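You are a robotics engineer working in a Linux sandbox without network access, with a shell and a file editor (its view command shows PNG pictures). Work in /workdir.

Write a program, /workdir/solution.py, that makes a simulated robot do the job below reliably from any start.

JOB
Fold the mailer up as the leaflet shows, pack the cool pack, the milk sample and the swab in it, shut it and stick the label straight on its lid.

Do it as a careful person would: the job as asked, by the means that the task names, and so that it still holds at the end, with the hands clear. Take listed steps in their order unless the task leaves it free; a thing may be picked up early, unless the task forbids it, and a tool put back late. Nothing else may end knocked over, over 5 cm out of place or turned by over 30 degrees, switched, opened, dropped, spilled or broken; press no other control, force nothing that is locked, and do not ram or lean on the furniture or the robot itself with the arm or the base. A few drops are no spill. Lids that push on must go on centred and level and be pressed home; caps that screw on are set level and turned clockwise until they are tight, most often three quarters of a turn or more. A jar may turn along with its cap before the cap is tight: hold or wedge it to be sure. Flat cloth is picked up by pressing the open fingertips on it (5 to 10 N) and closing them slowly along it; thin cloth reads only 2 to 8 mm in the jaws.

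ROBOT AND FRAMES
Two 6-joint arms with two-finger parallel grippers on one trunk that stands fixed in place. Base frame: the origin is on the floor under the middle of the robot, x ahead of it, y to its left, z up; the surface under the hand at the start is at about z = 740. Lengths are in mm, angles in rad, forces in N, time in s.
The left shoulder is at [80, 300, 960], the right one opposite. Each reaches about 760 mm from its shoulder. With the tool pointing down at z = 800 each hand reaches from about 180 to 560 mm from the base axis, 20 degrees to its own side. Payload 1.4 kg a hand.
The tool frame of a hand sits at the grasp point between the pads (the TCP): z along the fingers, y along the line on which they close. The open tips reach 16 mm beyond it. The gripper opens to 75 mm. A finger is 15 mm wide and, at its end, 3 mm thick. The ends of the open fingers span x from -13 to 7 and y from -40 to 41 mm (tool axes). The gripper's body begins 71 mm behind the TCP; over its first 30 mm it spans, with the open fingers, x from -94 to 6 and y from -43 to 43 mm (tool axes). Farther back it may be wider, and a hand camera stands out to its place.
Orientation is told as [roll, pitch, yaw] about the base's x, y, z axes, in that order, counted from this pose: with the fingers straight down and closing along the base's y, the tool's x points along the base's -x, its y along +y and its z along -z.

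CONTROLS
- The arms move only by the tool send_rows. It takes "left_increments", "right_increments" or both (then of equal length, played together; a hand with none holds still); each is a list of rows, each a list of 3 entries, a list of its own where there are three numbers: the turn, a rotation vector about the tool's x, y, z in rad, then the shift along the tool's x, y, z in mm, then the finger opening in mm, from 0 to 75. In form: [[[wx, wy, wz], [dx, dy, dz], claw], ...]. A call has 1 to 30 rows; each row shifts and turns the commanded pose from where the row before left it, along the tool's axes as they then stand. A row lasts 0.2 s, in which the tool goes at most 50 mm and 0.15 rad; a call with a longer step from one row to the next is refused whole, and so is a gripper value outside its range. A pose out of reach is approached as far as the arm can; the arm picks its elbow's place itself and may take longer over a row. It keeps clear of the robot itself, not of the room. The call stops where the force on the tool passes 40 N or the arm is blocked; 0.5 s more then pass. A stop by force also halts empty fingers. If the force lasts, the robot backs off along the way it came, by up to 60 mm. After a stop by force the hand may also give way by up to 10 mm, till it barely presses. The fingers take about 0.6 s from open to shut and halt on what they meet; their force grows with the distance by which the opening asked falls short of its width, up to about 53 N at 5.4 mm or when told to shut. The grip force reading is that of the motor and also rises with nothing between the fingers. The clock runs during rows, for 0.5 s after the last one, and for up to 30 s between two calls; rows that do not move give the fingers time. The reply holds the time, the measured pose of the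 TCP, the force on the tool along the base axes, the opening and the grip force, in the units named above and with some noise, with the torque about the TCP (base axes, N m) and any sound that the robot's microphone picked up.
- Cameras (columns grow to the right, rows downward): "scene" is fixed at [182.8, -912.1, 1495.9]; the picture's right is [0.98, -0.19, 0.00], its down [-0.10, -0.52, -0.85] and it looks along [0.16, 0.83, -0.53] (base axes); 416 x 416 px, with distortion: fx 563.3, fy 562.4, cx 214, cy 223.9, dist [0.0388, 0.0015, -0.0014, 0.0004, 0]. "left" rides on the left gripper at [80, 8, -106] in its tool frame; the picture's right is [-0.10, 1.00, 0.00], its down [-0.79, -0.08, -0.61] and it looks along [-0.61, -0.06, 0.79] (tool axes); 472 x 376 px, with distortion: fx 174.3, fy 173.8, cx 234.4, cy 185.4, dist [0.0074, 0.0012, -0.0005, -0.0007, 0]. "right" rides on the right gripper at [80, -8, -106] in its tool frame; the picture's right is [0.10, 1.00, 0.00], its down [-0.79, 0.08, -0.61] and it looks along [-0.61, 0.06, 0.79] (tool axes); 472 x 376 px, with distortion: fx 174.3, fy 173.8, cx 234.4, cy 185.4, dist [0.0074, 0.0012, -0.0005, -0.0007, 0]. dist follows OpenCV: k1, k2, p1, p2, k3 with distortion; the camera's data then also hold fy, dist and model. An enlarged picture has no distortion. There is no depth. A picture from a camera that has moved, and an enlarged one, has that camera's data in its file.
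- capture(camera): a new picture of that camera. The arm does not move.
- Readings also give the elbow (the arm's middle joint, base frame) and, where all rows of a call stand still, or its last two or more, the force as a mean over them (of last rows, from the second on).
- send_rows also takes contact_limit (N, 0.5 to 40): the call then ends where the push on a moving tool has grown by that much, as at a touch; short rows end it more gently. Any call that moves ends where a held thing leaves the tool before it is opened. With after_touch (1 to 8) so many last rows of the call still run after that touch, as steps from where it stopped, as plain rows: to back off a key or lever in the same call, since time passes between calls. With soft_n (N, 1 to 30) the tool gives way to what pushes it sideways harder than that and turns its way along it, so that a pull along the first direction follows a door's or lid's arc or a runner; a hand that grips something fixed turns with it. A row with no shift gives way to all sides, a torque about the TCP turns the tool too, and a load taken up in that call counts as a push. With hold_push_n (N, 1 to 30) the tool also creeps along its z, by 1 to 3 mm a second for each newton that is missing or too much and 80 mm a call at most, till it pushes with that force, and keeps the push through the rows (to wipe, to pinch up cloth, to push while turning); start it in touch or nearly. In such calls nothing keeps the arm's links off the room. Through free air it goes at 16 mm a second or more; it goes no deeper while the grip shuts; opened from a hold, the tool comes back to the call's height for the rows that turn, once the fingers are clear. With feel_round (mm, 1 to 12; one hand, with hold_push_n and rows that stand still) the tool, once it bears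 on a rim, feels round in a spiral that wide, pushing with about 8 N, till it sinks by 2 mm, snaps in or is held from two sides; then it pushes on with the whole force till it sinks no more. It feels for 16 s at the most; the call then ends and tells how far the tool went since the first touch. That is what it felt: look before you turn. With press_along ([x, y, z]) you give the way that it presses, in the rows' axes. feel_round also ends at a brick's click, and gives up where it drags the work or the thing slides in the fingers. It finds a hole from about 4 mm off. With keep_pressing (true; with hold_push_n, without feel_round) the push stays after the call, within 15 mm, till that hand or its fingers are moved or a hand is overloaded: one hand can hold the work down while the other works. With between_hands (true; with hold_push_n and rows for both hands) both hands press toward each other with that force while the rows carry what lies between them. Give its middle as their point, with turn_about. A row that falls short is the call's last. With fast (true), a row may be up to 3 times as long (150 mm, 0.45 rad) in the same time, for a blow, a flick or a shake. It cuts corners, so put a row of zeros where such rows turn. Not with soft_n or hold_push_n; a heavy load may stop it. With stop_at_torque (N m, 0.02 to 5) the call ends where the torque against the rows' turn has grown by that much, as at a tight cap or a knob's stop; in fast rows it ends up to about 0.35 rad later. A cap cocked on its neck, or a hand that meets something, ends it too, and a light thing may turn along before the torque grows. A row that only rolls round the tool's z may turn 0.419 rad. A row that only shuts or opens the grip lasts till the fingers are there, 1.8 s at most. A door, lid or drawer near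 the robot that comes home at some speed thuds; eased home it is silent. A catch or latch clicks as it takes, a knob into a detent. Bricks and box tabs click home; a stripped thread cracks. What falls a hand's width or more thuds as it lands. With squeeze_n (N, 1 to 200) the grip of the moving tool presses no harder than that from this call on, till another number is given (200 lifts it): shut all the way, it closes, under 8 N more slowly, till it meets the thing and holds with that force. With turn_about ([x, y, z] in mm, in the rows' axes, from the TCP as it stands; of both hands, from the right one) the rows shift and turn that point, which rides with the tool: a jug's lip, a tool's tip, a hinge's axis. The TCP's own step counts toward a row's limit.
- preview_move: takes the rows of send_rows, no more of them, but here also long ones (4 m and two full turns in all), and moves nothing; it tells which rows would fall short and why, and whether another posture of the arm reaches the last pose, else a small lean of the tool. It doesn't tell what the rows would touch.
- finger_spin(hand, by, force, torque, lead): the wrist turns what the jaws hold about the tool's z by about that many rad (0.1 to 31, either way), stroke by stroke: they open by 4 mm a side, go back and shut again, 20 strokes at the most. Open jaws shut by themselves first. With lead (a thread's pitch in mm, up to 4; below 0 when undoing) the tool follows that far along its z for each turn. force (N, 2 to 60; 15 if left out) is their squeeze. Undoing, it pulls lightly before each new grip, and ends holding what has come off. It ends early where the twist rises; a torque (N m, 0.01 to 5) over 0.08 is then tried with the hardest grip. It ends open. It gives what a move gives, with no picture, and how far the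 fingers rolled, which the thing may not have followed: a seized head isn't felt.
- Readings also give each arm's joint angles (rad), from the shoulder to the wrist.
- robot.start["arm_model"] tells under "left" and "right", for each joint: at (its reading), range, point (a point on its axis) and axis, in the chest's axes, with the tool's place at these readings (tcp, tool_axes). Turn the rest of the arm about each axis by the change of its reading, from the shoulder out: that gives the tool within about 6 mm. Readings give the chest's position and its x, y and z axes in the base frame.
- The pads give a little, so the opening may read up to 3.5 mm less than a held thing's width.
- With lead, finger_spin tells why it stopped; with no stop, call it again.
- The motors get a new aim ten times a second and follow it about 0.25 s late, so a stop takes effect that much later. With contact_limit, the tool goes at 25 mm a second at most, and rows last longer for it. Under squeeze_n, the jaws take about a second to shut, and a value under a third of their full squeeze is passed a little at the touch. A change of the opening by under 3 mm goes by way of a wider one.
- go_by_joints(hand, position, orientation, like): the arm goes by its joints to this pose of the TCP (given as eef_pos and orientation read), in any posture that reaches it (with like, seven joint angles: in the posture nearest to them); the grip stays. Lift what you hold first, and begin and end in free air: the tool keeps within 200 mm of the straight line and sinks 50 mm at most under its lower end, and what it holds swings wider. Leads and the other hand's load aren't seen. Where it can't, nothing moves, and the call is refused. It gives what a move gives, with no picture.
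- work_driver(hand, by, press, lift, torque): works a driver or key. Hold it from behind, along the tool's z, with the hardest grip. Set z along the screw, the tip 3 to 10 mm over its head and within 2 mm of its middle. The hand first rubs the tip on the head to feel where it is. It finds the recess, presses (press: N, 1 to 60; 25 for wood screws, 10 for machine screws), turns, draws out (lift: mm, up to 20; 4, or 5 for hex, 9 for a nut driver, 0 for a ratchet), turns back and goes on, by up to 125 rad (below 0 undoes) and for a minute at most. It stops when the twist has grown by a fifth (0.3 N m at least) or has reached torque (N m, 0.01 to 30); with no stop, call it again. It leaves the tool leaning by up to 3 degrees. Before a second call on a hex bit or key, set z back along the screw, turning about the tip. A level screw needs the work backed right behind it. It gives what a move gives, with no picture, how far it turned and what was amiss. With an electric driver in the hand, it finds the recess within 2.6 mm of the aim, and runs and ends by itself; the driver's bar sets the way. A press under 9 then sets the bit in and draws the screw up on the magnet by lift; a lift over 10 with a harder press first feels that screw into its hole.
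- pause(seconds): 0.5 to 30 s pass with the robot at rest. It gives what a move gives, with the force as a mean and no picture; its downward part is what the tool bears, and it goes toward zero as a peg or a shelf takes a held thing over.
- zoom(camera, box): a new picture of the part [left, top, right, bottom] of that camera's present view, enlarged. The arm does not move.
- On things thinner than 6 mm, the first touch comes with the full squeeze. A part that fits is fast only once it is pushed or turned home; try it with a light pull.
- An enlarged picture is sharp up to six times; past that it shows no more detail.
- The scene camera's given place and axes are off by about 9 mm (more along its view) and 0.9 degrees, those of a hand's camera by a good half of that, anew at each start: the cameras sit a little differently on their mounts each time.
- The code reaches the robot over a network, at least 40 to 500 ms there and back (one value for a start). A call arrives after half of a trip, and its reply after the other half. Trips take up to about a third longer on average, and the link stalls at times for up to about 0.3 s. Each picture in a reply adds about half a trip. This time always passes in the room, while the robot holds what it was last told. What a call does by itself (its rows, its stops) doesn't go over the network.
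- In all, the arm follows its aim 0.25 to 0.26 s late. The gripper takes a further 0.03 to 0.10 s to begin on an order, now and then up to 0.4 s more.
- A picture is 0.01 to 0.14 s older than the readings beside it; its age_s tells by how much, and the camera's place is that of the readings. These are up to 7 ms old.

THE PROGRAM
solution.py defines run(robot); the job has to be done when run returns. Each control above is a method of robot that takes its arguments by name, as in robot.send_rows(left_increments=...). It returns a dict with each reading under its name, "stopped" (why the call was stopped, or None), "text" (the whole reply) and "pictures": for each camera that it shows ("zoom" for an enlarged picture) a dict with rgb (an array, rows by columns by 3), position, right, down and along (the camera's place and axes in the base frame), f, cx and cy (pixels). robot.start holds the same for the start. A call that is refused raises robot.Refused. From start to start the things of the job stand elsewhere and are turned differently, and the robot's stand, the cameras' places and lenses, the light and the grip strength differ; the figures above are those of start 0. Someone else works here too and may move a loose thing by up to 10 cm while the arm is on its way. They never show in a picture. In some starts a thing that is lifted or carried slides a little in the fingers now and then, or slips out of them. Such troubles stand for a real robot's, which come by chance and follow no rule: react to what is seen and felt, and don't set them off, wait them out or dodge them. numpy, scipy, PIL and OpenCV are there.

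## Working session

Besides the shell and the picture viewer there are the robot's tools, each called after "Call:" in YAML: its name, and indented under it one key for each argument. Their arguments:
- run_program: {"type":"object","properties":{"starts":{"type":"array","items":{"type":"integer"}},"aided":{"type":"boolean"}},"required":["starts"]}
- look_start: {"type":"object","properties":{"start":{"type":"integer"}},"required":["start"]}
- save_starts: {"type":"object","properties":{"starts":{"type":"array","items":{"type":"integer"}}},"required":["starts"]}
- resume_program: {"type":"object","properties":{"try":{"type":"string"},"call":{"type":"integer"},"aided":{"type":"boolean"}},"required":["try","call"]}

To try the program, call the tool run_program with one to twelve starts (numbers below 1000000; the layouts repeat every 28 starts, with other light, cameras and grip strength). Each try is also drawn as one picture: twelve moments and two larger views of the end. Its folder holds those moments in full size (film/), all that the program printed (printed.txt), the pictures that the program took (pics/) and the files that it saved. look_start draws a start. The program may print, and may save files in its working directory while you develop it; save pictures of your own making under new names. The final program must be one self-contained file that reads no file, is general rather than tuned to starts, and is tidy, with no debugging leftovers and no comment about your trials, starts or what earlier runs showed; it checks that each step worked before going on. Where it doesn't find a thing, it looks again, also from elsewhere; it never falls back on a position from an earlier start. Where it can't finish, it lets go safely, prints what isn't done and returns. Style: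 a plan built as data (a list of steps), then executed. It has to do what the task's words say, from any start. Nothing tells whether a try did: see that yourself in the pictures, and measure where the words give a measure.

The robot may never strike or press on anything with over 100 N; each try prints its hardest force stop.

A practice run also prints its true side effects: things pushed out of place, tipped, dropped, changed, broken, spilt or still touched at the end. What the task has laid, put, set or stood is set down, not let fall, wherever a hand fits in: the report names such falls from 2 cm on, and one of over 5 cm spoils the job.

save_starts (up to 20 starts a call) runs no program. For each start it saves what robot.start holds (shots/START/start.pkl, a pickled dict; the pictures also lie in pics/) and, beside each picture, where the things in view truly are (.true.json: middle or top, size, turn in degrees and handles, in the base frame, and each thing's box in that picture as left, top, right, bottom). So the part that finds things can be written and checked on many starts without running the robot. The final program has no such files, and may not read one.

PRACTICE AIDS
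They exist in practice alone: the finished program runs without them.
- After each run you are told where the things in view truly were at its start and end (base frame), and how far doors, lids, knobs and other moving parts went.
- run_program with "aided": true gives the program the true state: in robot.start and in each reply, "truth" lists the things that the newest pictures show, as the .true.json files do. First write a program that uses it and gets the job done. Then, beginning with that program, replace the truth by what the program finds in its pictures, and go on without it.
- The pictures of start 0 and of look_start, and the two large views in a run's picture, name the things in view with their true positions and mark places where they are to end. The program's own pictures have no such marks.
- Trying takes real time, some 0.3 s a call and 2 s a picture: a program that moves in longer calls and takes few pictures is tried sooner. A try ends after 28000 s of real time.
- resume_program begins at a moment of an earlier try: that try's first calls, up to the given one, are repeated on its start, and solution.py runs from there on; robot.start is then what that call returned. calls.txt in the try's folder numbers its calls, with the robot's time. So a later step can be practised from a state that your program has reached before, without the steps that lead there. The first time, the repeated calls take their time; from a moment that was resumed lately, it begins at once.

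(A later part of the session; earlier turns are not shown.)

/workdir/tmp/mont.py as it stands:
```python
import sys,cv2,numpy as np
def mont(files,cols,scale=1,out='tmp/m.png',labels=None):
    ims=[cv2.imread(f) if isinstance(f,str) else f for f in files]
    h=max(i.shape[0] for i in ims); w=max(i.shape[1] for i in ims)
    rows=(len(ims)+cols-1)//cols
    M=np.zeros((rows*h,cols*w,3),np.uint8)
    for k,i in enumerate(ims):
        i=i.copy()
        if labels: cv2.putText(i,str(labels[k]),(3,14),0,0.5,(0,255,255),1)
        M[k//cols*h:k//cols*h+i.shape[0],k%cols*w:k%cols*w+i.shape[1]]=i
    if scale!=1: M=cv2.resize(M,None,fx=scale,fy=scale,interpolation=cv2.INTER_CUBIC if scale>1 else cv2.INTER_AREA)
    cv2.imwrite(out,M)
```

View /workdir/tmp/m1.png

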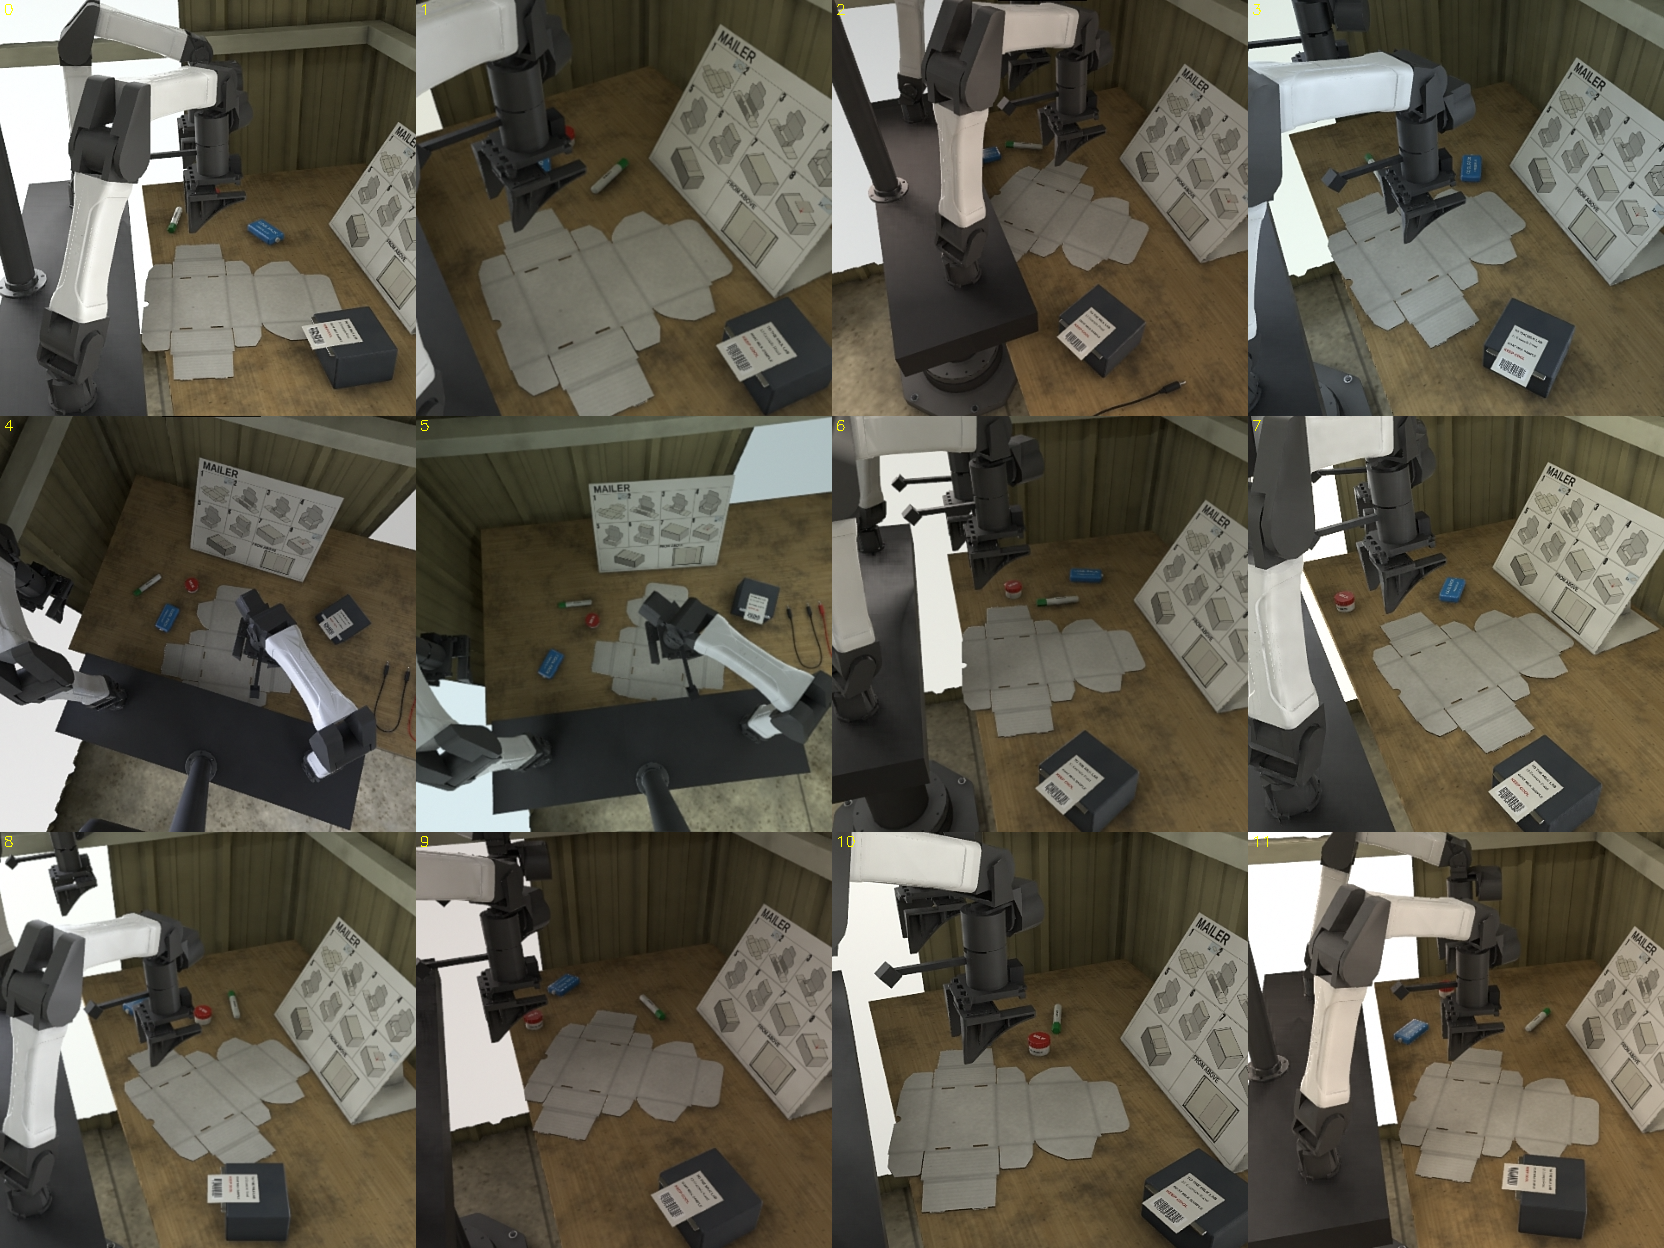

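View /workdir/tmp/m2.png

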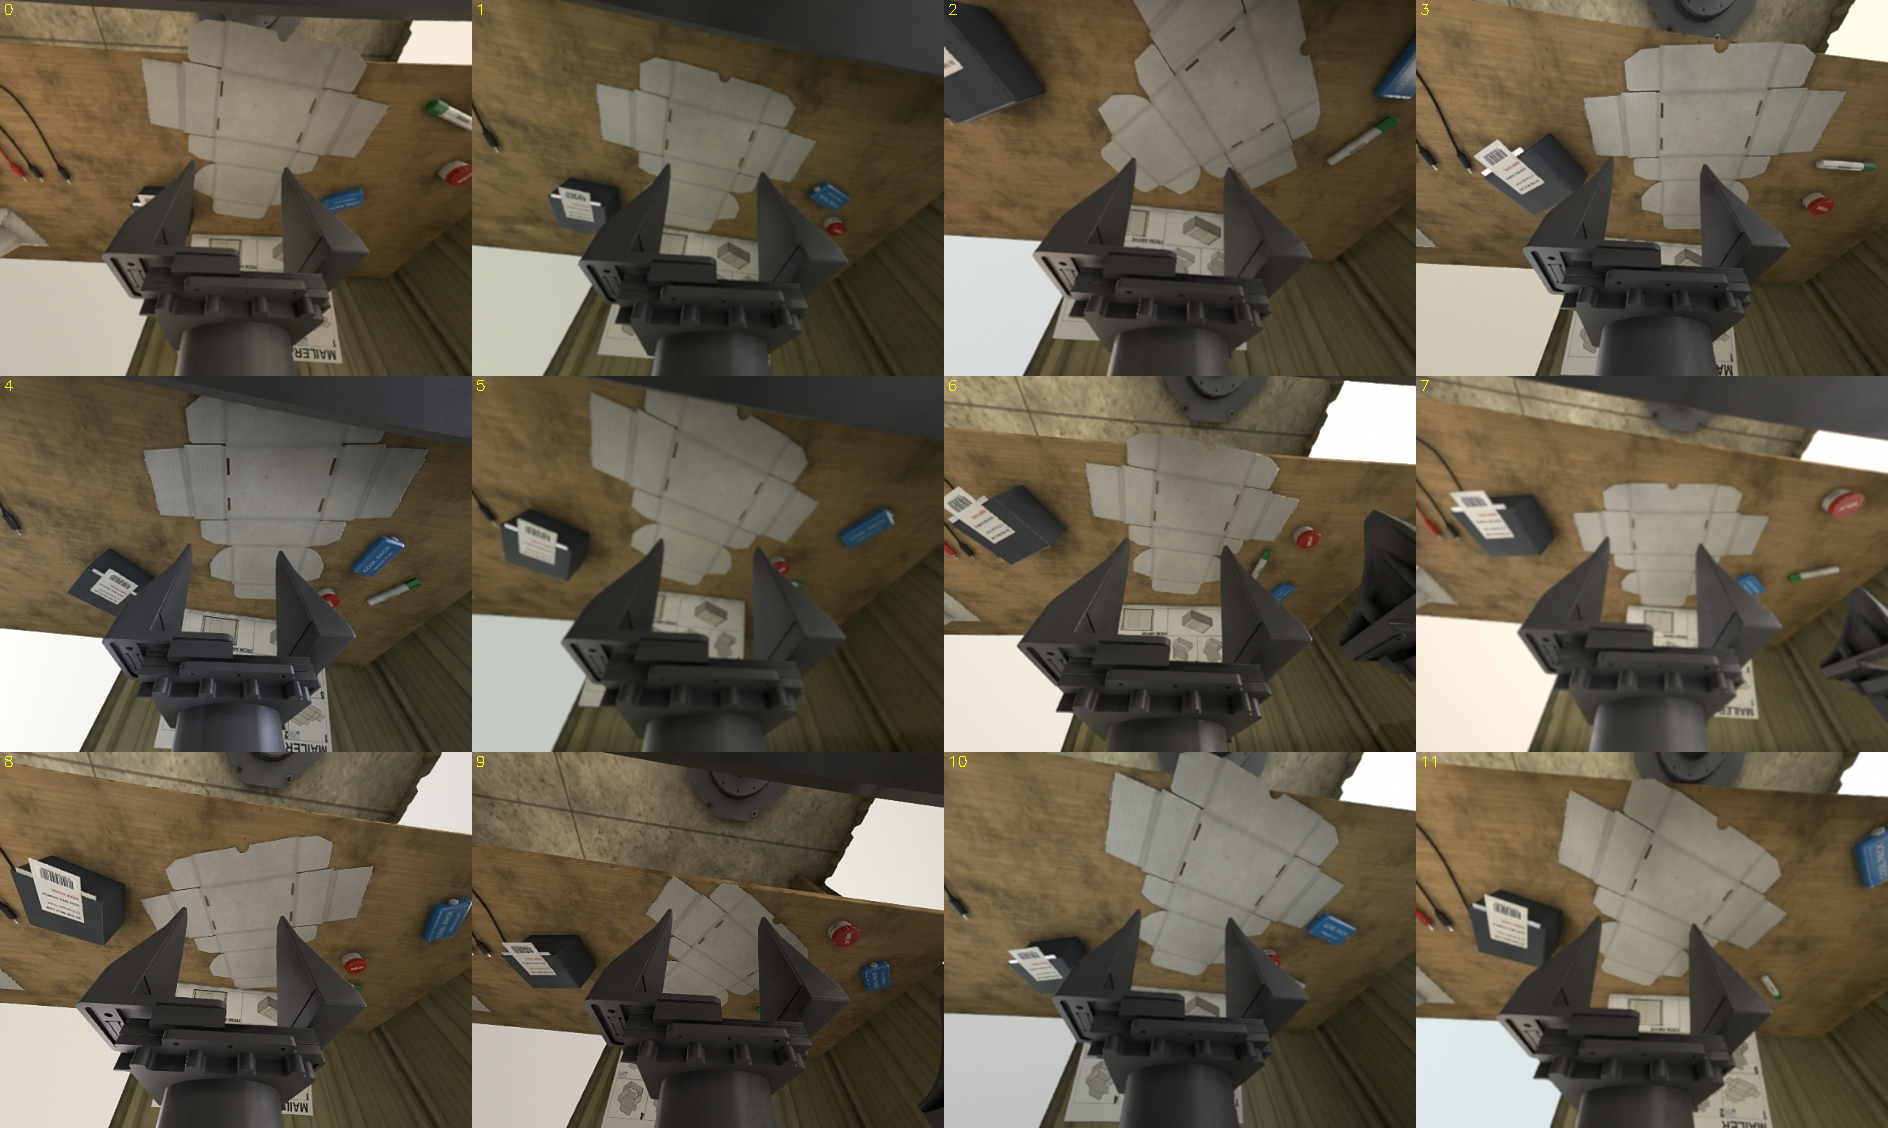

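```bash
cd /workdir; cat > solution.py <<'E'
import numpy as np, cv2
def run(robot):
    def sv(r,n):
        for k,p in r['pictures'].items():
            cv2.imwrite(f'{n}_{k}.png',p['rgb'][:,:,::-1]); print(k,{a:b for a,b in p.items() if a!='rgb'},p['rgb'].shape)
    for t in robot.start.get('truth',[]): print(t)
    r=robot.zoom(camera='scene',box=[165,50,325,170]); print(r['text']); sv(r,'z0')
    r=robot.zoom(camera='scene',box=[170,60,250,125]); sv(r,'z1')
    r=robot.zoom(camera='scene',box=[240,55,320,125]); sv(r,'z2')
    r=robot.zoom(camera='scene',box=[175,105,310,165]); sv(r,'z3')
    r=robot.send_rows(right_increments=[[[0,0,0],[0,0,0],75]]*3); print(r['text']); print(r.keys()); print(r['pictures'].keys())
    print([m for m in dir(robot)])
E
python3 - <<'E'
import json
for s in [15,18,22]:
    T={}
    for c in ['scene','left','right']:
        for t in json.load(open(f'/workdir/shots/{s}/pics/000_{c}.true.json'))['things']: T[t['name']]=t
    print(s)
    for n,t in sorted(T.items()): t.pop('box',0); print('  ',t)
E
```

```text
15
   {'name': 'cool pack', 'centre': [481.0, 257.0, 750.0], 'size': [94.0, 50.0, 20.0], 'yaw': 6.0, 'tilt': 0, 'foot_top_z': [740.0, 760.0]}
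   {'name': 'label', 'centre': [536.0, -360.0, 815.0], 'size': [60.0, 90.0, 0.0], 'yaw': -91.0, 'tilt': 0, 'foot_top_z': [814.0, 816.0]}
   {'name': 'mailer', 'centre': [333.0, -86.0, 741.0], 'size': [181.0, 118.0, 3.0], 'yaw': -90.0, 'tilt': 0, 'foot_top_z': [740.0, 743.0]}
   {'name': 'mailer back wall', 'centre': [423.0, -86.0, 741.0], 'moves': 'turns', 'axis': [0.0, -1.0, 0.0], 'pivot': [392.0, -86.0, 741.0], 'now': -0.0, 'shut_open': [90.0, 0.0]}
   {'name': 'mailer front wall', 'centre': [244.0, -86.0, 741.0], 'moves': 'turns', 'axis': [0.0, 1.0, 0.0], 'pivot': [274.0, -86.0, 741.0], 'now': -0.0, 'shut_open': [90.0, 0.0]}
   {'name': 'mailer inside', 'top': [337.0, -86.0, 743.0], 'size': [137.0, 91.0], 'yaw': -90.0}
   {'name': 'mailer left back ear', 'centre': [421.0, 28.0, 741.0], 'handles': [[417.0, 49.0, 741.0]], 'moves': 'turns', 'axis': [1.0, 0.0, 0.0], 'pivot': [423.0, 2.0, 741.0], 'now': 0.0, 'shut_open': [90.0, 0.0]}
   {'name': 'mailer left front ear', 'centre': [245.0, 28.0, 741.0], 'handles': [[249.0, 49.0, 741.0]], 'moves': 'turns', 'axis': [1.0, 0.0, 0.0], 'pivot': [243.0, 2.0, 741.0], 'now': -0.0, 'shut_open': [90.0, 0.0]}
   {'name': 'mailer left inner wall', 'centre': [333.0, 103.0, 741.0], 'handles': [[333.0, 125.0, 741.0]], 'moves': 'turns', 'axis': [1.0, 0.0, 0.0], 'pivot': [333.0, 73.0, 741.0], 'now': 0.0, 'shut_open': [90.0, 0.0]}
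   {'name': 'mailer left outer wall', 'centre': [333.0, 36.0, 741.0], 'moves': 'turns', 'axis': [1.0, 0.0, 0.0], 'pivot': [333.0, 5.0, 741.0], 'now': -0.0, 'shut_open': [90.0, 0.0]}
   {'name': 'mailer right back ear', 'centre': [421.0, -199.0, 741.0], 'handles': [[417.0, -220.0, 741.0]], 'moves': 'turns', 'axis': [-1.0, 0.0, 0.0], 'pivot': [423.0, -173.0, 741.0], 'now': 0.0, 'shut_open': [90.0, 0.0]}
   {'name': 'mailer right front ear', 'centre': [245.0, -199.0, 741.0], 'handles': [[249.0, -220.0, 741.0]], 'moves': 'turns', 'axis': [-1.0, 0.0, 0.0], 'pivot': [243.0, -173.0, 741.0], 'now': -0.0, 'shut_open': [90.0, 0.0]}
   {'name': 'mailer right outer wall', 'centre': [333.0, -207.0, 741.0], 'moves': 'turns', 'axis': [-1.0, 0.0, 0.0], 'pivot': [333.0, -176.0, 741.0], 'now': -0.0, 'shut_open': [90.0, 0.0]}
   {'name': 'mailer right wall top', 'centre': [333.0, -241.0, 741.0], 'moves': 'turns', 'axis': [-1.0, 0.0, 0.0], 'pivot': [333.0, -237.0, 741.0], 'now': 0.0, 'shut_open': [90.0, 0.0]}
   {'name': 'milk sample', 'centre': [385.0, 231.0, 757.0], 'size': [46.0, 46.0, 34.0], 'yaw': -167.0, 'tilt': 0, 'foot_top_z': [740.0, 774.0]}
   {'name': 'swab', 'centre': [626.0, 180.0, 748.0], 'size': [113.0, 20.0, 17.0], 'yaw': 62.0, 'tilt': 0, 'foot_top_z': [740.0, 757.0]}
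18
   {'name': 'cool pack', 'centre': [455.0, 439.0, 750.0], 'size': [94.0, 50.0, 20.0], 'yaw': -50.0, 'tilt': 0, 'foot_top_z': [740.0, 760.0]}
   {'name': 'label', 'centre': [524.0, -260.0, 815.0], 'size': [60.0, 90.0, 0.0], 'yaw': -91.0, 'tilt': 0, 'foot_top_z': [814.0, 816.0]}
   {'name': 'mailer', 'centre': [497.0, 70.0, 741.0], 'size': [181.0, 118.0, 3.0], 'yaw': 103.0, 'tilt': 0, 'foot_top_z': [740.0, 743.0]}
   {'name': 'mailer inside', 'top': [493.0, 69.0, 743.0], 'size': [137.0, 91.0], 'yaw': 103.0}
   {'name': 'mailer left back ear', 'centre': [436.0, -60.0, 741.0], 'handles': [[444.0, -79.0, 741.0]], 'moves': 'turns', 'axis': [-0.98, -0.22, 0.0], 'pivot': [428.0, -35.0, 741.0], 'now': 0.0, 'shut_open': [90.0, 0.0]}
   {'name': 'mailer left lid wing', 'centre': [346.0, -68.0, 741.0], 'handles': [[338.0, -92.0, 741.0]], 'moves': 'turns', 'axis': [-0.98, -0.22, 0.0], 'pivot': [343.0, -46.0, 741.0], 'now': 0.0, 'shut_open': [90.0, 0.0]}
   {'name': 'mailer lid', 'centre': [324.0, 31.0, 741.0], 'moves': 'turns', 'axis': [-0.22, 0.98, 0.0], 'pivot': [380.0, 44.0, 741.0], 'now': -0.0, 'shut_open': [90.0, 0.0]}
   {'name': 'mailer right back ear', 'centre': [386.0, 162.0, 741.0], 'handles': [[385.0, 183.0, 741.0]], 'moves': 'turns', 'axis': [0.98, 0.22, 0.0], 'pivot': [390.0, 136.0, 741.0], 'now': 0.0, 'shut_open': [90.0, 0.0]}
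   {'name': 'mailer right front ear', 'centre': [558.0, 201.0, 741.0], 'handles': [[550.0, 220.0, 741.0]], 'moves': 'turns', 'axis': [0.98, 0.22, 0.0], 'pivot': [566.0, 175.0, 741.0], 'now': -0.0, 'shut_open': [90.0, 0.0]}
   {'name': 'mailer right inner wall', 'centre': [456.0, 254.0, 741.0], 'handles': [[451.0, 276.0, 741.0]], 'moves': 'turns', 'axis': [0.98, 0.22, 0.0], 'pivot': [462.0, 225.0, 741.0], 'now': 0.0, 'shut_open': [90.0, 0.0]}
   {'name': 'mailer right lid wing', 'centre': [301.0, 131.0, 741.0], 'handles': [[284.0, 149.0, 741.0]], 'moves': 'turns', 'axis': [0.98, 0.22, 0.0], 'pivot': [308.0, 109.0, 741.0], 'now': 0.0, 'shut_open': [90.0, 0.0]}
   {'name': 'mailer right outer wall', 'centre': [470.0, 189.0, 741.0], 'moves': 'turns', 'axis': [0.98, 0.22, 0.0], 'pivot': [477.0, 159.0, 741.0], 'now': -0.0, 'shut_open': [90.0, 0.0]}
   {'name': 'mailer right wall top', 'centre': [463.0, 222.0, 741.0], 'moves': 'turns', 'axis': [0.98, 0.22, 0.0], 'pivot': [464.0, 218.0, 741.0], 'now': 0.0, 'shut_open': [90.0, 0.0]}
   {'name': 'mailer tuck flap', 'centre': [242.0, 13.0, 741.0], 'handles': [[223.0, 9.0, 741.0]], 'moves': 'turns', 'axis': [-0.22, 0.98, 0.0], 'pivot': [268.0, 19.0, 741.0], 'now': -0.0, 'shut_open': [90.0, 0.0]}
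   {'name': 'milk sample', 'centre': [266.0, 327.0, 757.0], 'size': [46.0, 46.0, 34.0], 'yaw': 23.0, 'tilt': 0, 'foot_top_z': [740.0, 774.0]}
   {'name': 'swab', 'centre': [613.0, 325.0, 748.0], 'size': [113.0, 20.0, 17.0], 'yaw': 83.0, 'tilt': 0, 'foot_top_z': [740.0, 757.0]}
22
   {'name': 'cool pack', 'centre': [464.0, 271.0, 750.0], 'size': [94.0, 50.0, 20.0], 'yaw': -148.0, 'tilt': 0, 'foot_top_z': [740.0, 760.0]}
   {'name': 'label', 'centre': [401.0, -408.0, 815.0], 'size': [60.0, 90.0, 0.0], 'yaw': -126.0, 'tilt': 0, 'foot_top_z': [814.0, 816.0]}
   {'name': 'mailer', 'centre': [349.0, -43.0, 741.0], 'size': [181.0, 118.0, 3.0], 'yaw': -87.0, 'tilt': 0, 'foot_top_z': [740.0, 743.0]}
   {'name': 'mailer back wall', 'centre': [439.0, -38.0, 741.0], 'moves': 'turns', 'axis': [0.05, -1.0, 0.0], 'pivot': [408.0, -39.0, 741.0], 'now': -0.0, 'shut_open': [90.0, 0.0]}
   {'name': 'mailer front wall', 'centre': [260.0, -47.0, 741.0], 'moves': 'turns', 'axis': [-0.05, 1.0, 0.0], 'pivot': [290.0, -46.0, 741.0], 'now': -0.0, 'shut_open': [90.0, 0.0]}
   {'name': 'mailer inside', 'top': [353.0, -42.0, 743.0], 'size': [137.0, 91.0], 'yaw': -87.0}
   {'name': 'mailer left back ear', 'centre': [431.0, 76.0, 741.0], 'handles': [[426.0, 96.0, 741.0]], 'moves': 'turns', 'axis': [1.0, 0.05, 0.0], 'pivot': [435.0, 49.0, 741.0], 'now': 0.0, 'shut_open': [90.0, 0.0]}
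   {'name': 'mailer left front ear', 'centre': [255.0, 66.0, 741.0], 'handles': [[258.0, 87.0, 741.0]], 'moves': 'turns', 'axis': [1.0, 0.05, 0.0], 'pivot': [254.0, 40.0, 741.0], 'now': -0.0, 'shut_open': [90.0, 0.0]}
   {'name': 'mailer left inner wall', 'centre': [339.0, 146.0, 741.0], 'handles': [[338.0, 168.0, 741.0]], 'moves': 'turns', 'axis': [1.0, 0.05, 0.0], 'pivot': [341.0, 116.0, 741.0], 'now': 0.0, 'shut_open': [90.0, 0.0]}
   {'name': 'mailer left outer wall', 'centre': [343.0, 79.0, 741.0], 'moves': 'turns', 'axis': [1.0, 0.05, 0.0], 'pivot': [344.0, 48.0, 741.0], 'now': -0.0, 'shut_open': [90.0, 0.0]}
   {'name': 'mailer left wall top', 'centre': [341.0, 113.0, 741.0], 'moves': 'turns', 'axis': [1.0, 0.05, 0.0], 'pivot': [341.0, 109.0, 741.0], 'now': 0.0, 'shut_open': [90.0, 0.0]}
   {'name': 'mailer right front ear', 'centre': [267.0, -161.0, 741.0], 'handles': [[272.0, -181.0, 741.0]], 'moves': 'turns', 'axis': [-1.0, -0.05, 0.0], 'pivot': [264.0, -135.0, 741.0], 'now': -0.0, 'shut_open': [90.0, 0.0]}
   {'name': 'mailer right outer wall', 'centre': [355.0, -164.0, 741.0], 'moves': 'turns', 'axis': [-1.0, -0.05, 0.0], 'pivot': [354.0, -133.0, 741.0], 'now': -0.0, 'shut_open': [90.0, 0.0]}
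   {'name': 'mailer right wall top', 'centre': [357.0, -198.0, 741.0], 'moves': 'turns', 'axis': [-1.0, -0.05, 0.0], 'pivot': [357.0, -194.0, 741.0], 'now': 0.0, 'shut_open': [90.0, 0.0]}
   {'name': 'milk sample', 'centre': [408.0, 379.0, 757.0], 'size': [46.0, 46.0, 34.0], 'yaw': -151.0, 'tilt': 0, 'foot_top_z': [740.0, 774.0]}
   {'name': 'swab', 'centre': [607.0, 174.0, 748.0], 'size': [113.0, 20.0, 17.0], 'yaw': -168.0, 'tilt': 0, 'foot_top_z': [740.0, 757.0]}
```

Call:
run_program:
  starts: [5]
  aided: true

```text
start 5: the program ran to its end; ended at 2 s after 5 calls; force stops 0; side effects: none; picture: runs/004_start5/film.png
truly, at the start (base frame, mm): mailer middle [282.0, -75.0, 741.0], turned -105.0 degrees; cool pack middle [324.0, 280.0, 750.0], turned 146.0 degrees; mailer inside top [285.0, -76.0, 743.0], turned -105.0 degrees; milk sample middle [455.0, 128.0, 757.0], turned -32.0 degrees; swab middle [527.0, 182.0, 748.0], turned 89.0 degrees; label middle [415.0, -405.0, 815.0], turned -115.0 degrees; mailer front wall middle [195.0, -52.0, 741.0], turned to 0.0 degrees (shut 90.0, open 0.0); mailer right outer wall middle [251.0, -192.0, 741.0], turned to -0.0 degrees (shut 90.0, open 0.0); mailer back wall middle [368.0, -97.0, 741.0], turned to -0.0 degrees (shut 90.0, open 0.0); mailer right front ear middle [167.0, -162.0, 741.0], turned to -0.0 degrees (shut 90.0, open 0.0); mailer right wall top middle [242.0, -225.0, 741.0], turned to 0.0 degrees (shut 90.0, open 0.0); mailer left outer wall middle [312.0, 43.0, 741.0], turned to -0.0 degrees (shut 90.0, open 0.0); mailer left front ear middle [225.0, 58.0, 741.0], turned to -0.0 degrees (shut 90.0, open 0.0); mailer right back ear middle [338.0, -207.0, 741.0],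 turned to 0.0 degrees (shut 90.0, open 0.0); mailer left back ear middle [396.0, 13.0, 741.0], turned to 0.0 degrees (shut 90.0, open 0.0); mailer right inner wall middle [234.0, -257.0, 741.0], turned to 0.0 degrees (shut 90.0, open 0.0)
truly, at the end (base frame, mm): mailer middle [282.0, -75.0, 741.0], turned -105.0 degrees; cool pack middle [324.0, 280.0, 750.0], turned 146.0 degrees; mailer inside top [285.0, -76.0, 743.0], turned -105.0 degrees; milk sample middle [455.0, 128.0, 757.0], turned -32.0 degrees; swab middle [527.0, 182.0, 748.0], turned 89.0 degrees; label middle [415.0, -405.0, 815.0], turned -115.0 degrees; mailer front wall middle [195.0, -52.0, 741.0], turned to 0.0 degrees (shut 90.0, open 0.0); mailer right outer wall middle [251.0, -192.0, 741.0], turned to -0.0 degrees (shut 90.0, open 0.0); mailer back wall middle [368.0, -97.0, 741.0], turned to -0.0 degrees (shut 90.0, open 0.0); mailer right front ear middle [167.0, -162.0, 741.0], turned to -0.0 degrees (shut 90.0, open 0.0); mailer right wall top middle [242.0, -225.0, 741.0], turned to 0.0 degrees (shut 90.0, open 0.0); mailer left outer wall middle [312.0, 43.0, 741.0], turned to -0.0 degrees (shut 90.0, open 0.0); mailer left front ear middle [225.0, 58.0, 741.0], turned to -0.0 degrees (shut 90.0, open 0.0); mailer right back ear middle [338.0, -207.0, 741.0], turned to 0.0 degrees (shut 90.0, open 0.0); mailer left back ear middle [396.0, 13.0, 741.0], turned to 0.0 degrees (shut 90.0, open 0.0); mailer right inner wall middle [234.0, -257.0, 741.0], turned to 0.0 degrees (shut 90.0, open 0.0)
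truly, parts that move: mailer front wall turns from 90 (shut) to 0 (open) degrees: 0 at the start, 0 to 0 on the way, 0 at the end; mailer right outer wall turns from 90 (shut) to 0 (open) degrees: -0 at the start, -0 to -0 on the way, -0 at the end; mailer back wall turns from 90 (shut) to 0 (open) degrees: -0 at the start, -0 to -0 on the way, -0 at the end; mailer right front ear turns from 90 (shut) to 0 (open) degrees: -0 at the start, -0 to -0 on the way, -0 at the end; mailer right wall top turns from 90 (shut) to 0 (open) degrees: 0 at the start, 0 to 0 on the way, 0 at the end; mailer left outer wall turns from 90 (shut) to 0 (open) degrees: -0 at the start, -0 to -0 on the way, -0 at the end; mailer left front ear turns from 90 (shut) to 0 (open) degrees: -0 at the start, -0 to -0 on the way, -0 at the end; mailer right back ear turns from 90 (shut) to 0 (open) degrees: 0 at the start, 0 to 0 on the way, 0 at the end
t': array([-0.1205, -0.9927,  0.    ]), 'down': array([-0.9693,  0.1177, -0.2158]), 'along': array([ 0.2143, -0.026 , -0.9764]), 'f': 1667.2, 'cx': 228.8, 'cy': 888.8, 'age_s': 0.082} (416, 416, 3)
zoom {'position': array([ 140.8,   44.4, 1804.2]), 'right': array([-0.1205, -0.9927,  0.    ]), 'down': array([-0.9693,  0.1177, -0.2158]), 'along': array([ 0.2143, -0.026 , -0.9764]), 'f': 1672.6, 'cx': -134.7, 'cy': 902.4, 'age_s': 0.082} (416, 416, 3)
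zoom {'position': array([ 140.8,   44.4, 1804.2]), 'right': array([-0.1205, -0.9927,  0.    ]), 'down': array([-0.9693,  0.1177, -0.2158]), 'along': array([ 0.2143, -0.026 , -0.9764]), 'f': 987.7, 'cx': 120.5, 'cy': 481.6, 'age_s': 0.092} (416, 416, 3)
time: 1.6
left_eef_pos: [261.8, 457.7, 1025.2]
left_orientation: [0.01, 0.002, 0.004]
left_ft_force: [-0.3, -0.2, 0.4]
left_mean force: [-0.37, -0.02, -0.33]
left_moment: [0.01, -0.02, 0.0]
left_gripper_width: 75.2
left_grasp_force: 0.0
left_joint angles: [-0.565, 0.084, 0.0, 1.557, 1.496, 1.58, -0.562]
left_elbow: [96.7, 322.7, 1224.5]
right_eef_pos: [257.7, -91.5, 999.5]
right_orientation: [-0.001, -0.003, 0.004]
right_ft_force: [-0.4, -0.3, 0.8]
right_mean force: [-0.44, -0.21, -0.48]
right_moment: [-0.01, 0.01, 0.01]
right_gripper_width: 75.0
right_grasp_force: 0.0
right_joint angles: [0.714, 0.183, 0.0, 1.548, 1.41, 1.574, 0.71]
right_elbow: [114.0, -257.8, 1221.1]
right joints allow a turn about the tool's z of: [1.222, -2.967]
chest position: [-0.1, 0.2, 960.2]
chest axes: [[1.0, 0.0, 0.0], [0.0, 1.0, 0.0], [0.0, 0.0, 1.0]]
dict_keys(['stopped', 'text', 'time', 'left_eef_pos', 'left_orientation', 'left_ft_force', 'left_mean force', 'left_moment', 'left_gripper_width', 'left_grasp_force', 'left_joint angles', 'left_elbow', 'right_eef_pos', 'right_orientation', 'right_ft_force', 'right_mean force', 'right_moment', 'right_gripper_width', 'right_grasp_force', 'right_joint angles', 'right_elbow', "right joints allow a turn about the tool's z of", 'chest position', 'chest axes', 'truth', 'pictures'])
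dict_keys([])
['Refused', '__class__', '__delattr__', '__dict__', '__dir__', '__doc__', '__eq__', '__firstlineno__', '__format__', '__ge__', '__getattr__', '__getattribute__', '__getstate__', '__gt__', '__hash__', '__init__', '__init_subclass__', '__le__', '__lt__', '__module__', '__ne__', '__new__', '__reduce__', '__reduce_ex__', '__repr__', '__setattr__', '__sizeof__', '__static_attributes__', '__str__', '__subclasshook__', '__weakref__', '_answer', '_n', 'start']
```

```bash
cd /workdir; ls -R runs/004_start5; cat runs/004_start5/calls.txt; head -c 3000 runs/004_start5/printed.txt; python3 -c "
import sys; sys.path.insert(0,'tmp')
from mont import *
d='runs/004_start5/'
import glob
mont(sorted(glob.glob(d+'**/z*_zoom.png',recursive=True)),2,2,'tmp/m1.png')
"
```

```text
runs/004_start5:
calls.txt
film
film.png
pics
printed.txt
solution.py
z0_zoom.png
z1_zoom.png
z2_zoom.png
z3_zoom.png

runs/004_start5/film:
00_0s.png
01_0s.png
02_0s.png
03_0s.png
04_0s.png
05_0s.png
06_2s.png
07_2s.png
08_2s.png
09_2s.png
10_2s.png
11_2s.png

runs/004_start5/pics:
000_left.json
000_left.png
000_right.json
000_right.png
000_scene.json
000_scene.png
001_zoom.json
001_zoom.png
002_zoom.json
002_zoom.png
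003_zoom.json
003_zoom.png
004_zoom.json
004_zoom.png
1 0.1 s zoom
2 0.2 s zoom
3 0.3 s zoom
4 0.4 s zoom
5 1.6 s send_rows
{'name': 'mailer', 'centre': [282.0, -75.0, 741.0], 'size': [181.0, 118.0, 3.0], 'yaw': -105.0, 'tilt': 0, 'foot_top_z': [740.0, 743.0]}
{'name': 'cool pack', 'centre': [324.0, 280.0, 750.0], 'size': [94.0, 50.0, 20.0], 'yaw': 146.0, 'tilt': 0, 'foot_top_z': [740.0, 760.0]}
{'name': 'mailer inside', 'top': [285.0, -76.0, 743.0], 'size': [137.0, 91.0], 'yaw': -105.0}
{'name': 'milk sample', 'centre': [455.0, 128.0, 757.0], 'size': [46.0, 46.0, 34.0], 'yaw': -32.0, 'tilt': 0, 'foot_top_z': [740.0, 774.0]}
{'name': 'swab', 'centre': [527.0, 182.0, 748.0], 'size': [113.0, 20.0, 17.0], 'yaw': 89.0, 'tilt': 0, 'foot_top_z': [740.0, 757.0]}
{'name': 'label', 'centre': [415.0, -405.0, 815.0], 'size': [60.0, 90.0, 0.0], 'yaw': -115.0, 'tilt': 0, 'foot_top_z': [814.0, 816.0]}
{'name': 'mailer front wall', 'centre': [195.0, -52.0, 741.0], 'moves': 'turns', 'axis': [0.25, 0.97, 0.0], 'pivot': [225.0, -60.0, 741.0], 'now': 0.0, 'shut_open': [90.0, 0.0]}
{'name': 'mailer right outer wall', 'centre': [251.0, -192.0, 741.0], 'moves': 'turns', 'axis': [-0.97, 0.25, 0.0], 'pivot': [259.0, -162.0, 741.0], 'now': -0.0, 'shut_open': [90.0, 0.0]}
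{'name': 'mailer back wall', 'centre': [368.0, -97.0, 741.0], 'moves': 'turns', 'axis': [-0.25, -0.97, 0.0], 'pivot': [339.0, -89.0, 741.0], 'now': -0.0, 'shut_open': [90.0, 0.0]}
{'name': 'mailer right front ear', 'centre': [167.0, -162.0, 741.0], 'handles': [[166.0, -183.0, 741.0]], 'moves': 'turns', 'axis': [-0.97, 0.25, 0.0], 'pivot': [172.0, -136.0, 741.0], 'now': -0.0, 'shut_open': [90.0, 0.0]}
{'name': 'mailer right wall top', 'centre': [242.0, -225.0, 741.0], 'moves': 'turns', 'axis': [-0.97, 0.25, 0.0], 'pivot': [243.0, -221.0, 741.0], 'now': 0.0, 'shut_open': [90.0, 0.0]}
{'name': 'mailer left outer wall', 'centre': [312.0, 43.0, 741.0], 'moves': 'turns', 'axis': [0.97, -0.25, 0.0], 'pivot': [305.0, 13.0, 741.0], 'now': -0.0, 'shut_open': [90.0, 0.0]}
{'name': 'mailer left front ear', 'centre': [225.0, 58.0, 741.0], 'handles': [[234.0, 77.0, 741.0]], 'moves': 'turns', 'axis': [0.97, -0.25, 0.0], 'pivot': [216.0, 33.0, 741.0], 'now': -0.0, 'shut_open': [90.0, 0.0]}
{'name': 'mailer right back ear', 'centre': [338.0, -207.0, 741.0], 'handles': [[329.0, -226.0, 741.0]], 'moves': 'turns', 'axis': [-0.97, 0.25, 0.0], 'pivot': [347.0, -182.0, 741.0], 'now': 0.0, 'shut_open': [90.0, 0.0]}
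{'name': 'mailer left back ear', 'centre': [396.0, 13.0, 741.0], 'handles': [[397.0, 34.0, 741.0]], 'moves': 'turns', 'axis': [0.97, -0.25, 0.0], 'pivot': [391.0, -13.0, 741.0], 'now': 0.0, 'shut_open': [90.0, 0.0]}
{'name': 'mailer right inner wall', 'centre': [234.0, -257.0, 741.0], 'handles': [[228.0, -279.0, 741.0]], 'moves': 'turns', 'axis': [-0.97, 0.25, 0.0], 'pivot': [241.0, -228.0, 741.0], 'now': 0.0, 'shut_open': [90.0, 0.0]}
2.61 times; it has an f, cx and cy of its own
zoom {'position': array([ 140.8,   44.4, 1804.2]), 'right': array([-0.1205, -0.9927,  0.    ]), 'down': array([-0.9693,  0.1177, -0.2158]), 'along': array([ 0.2
```

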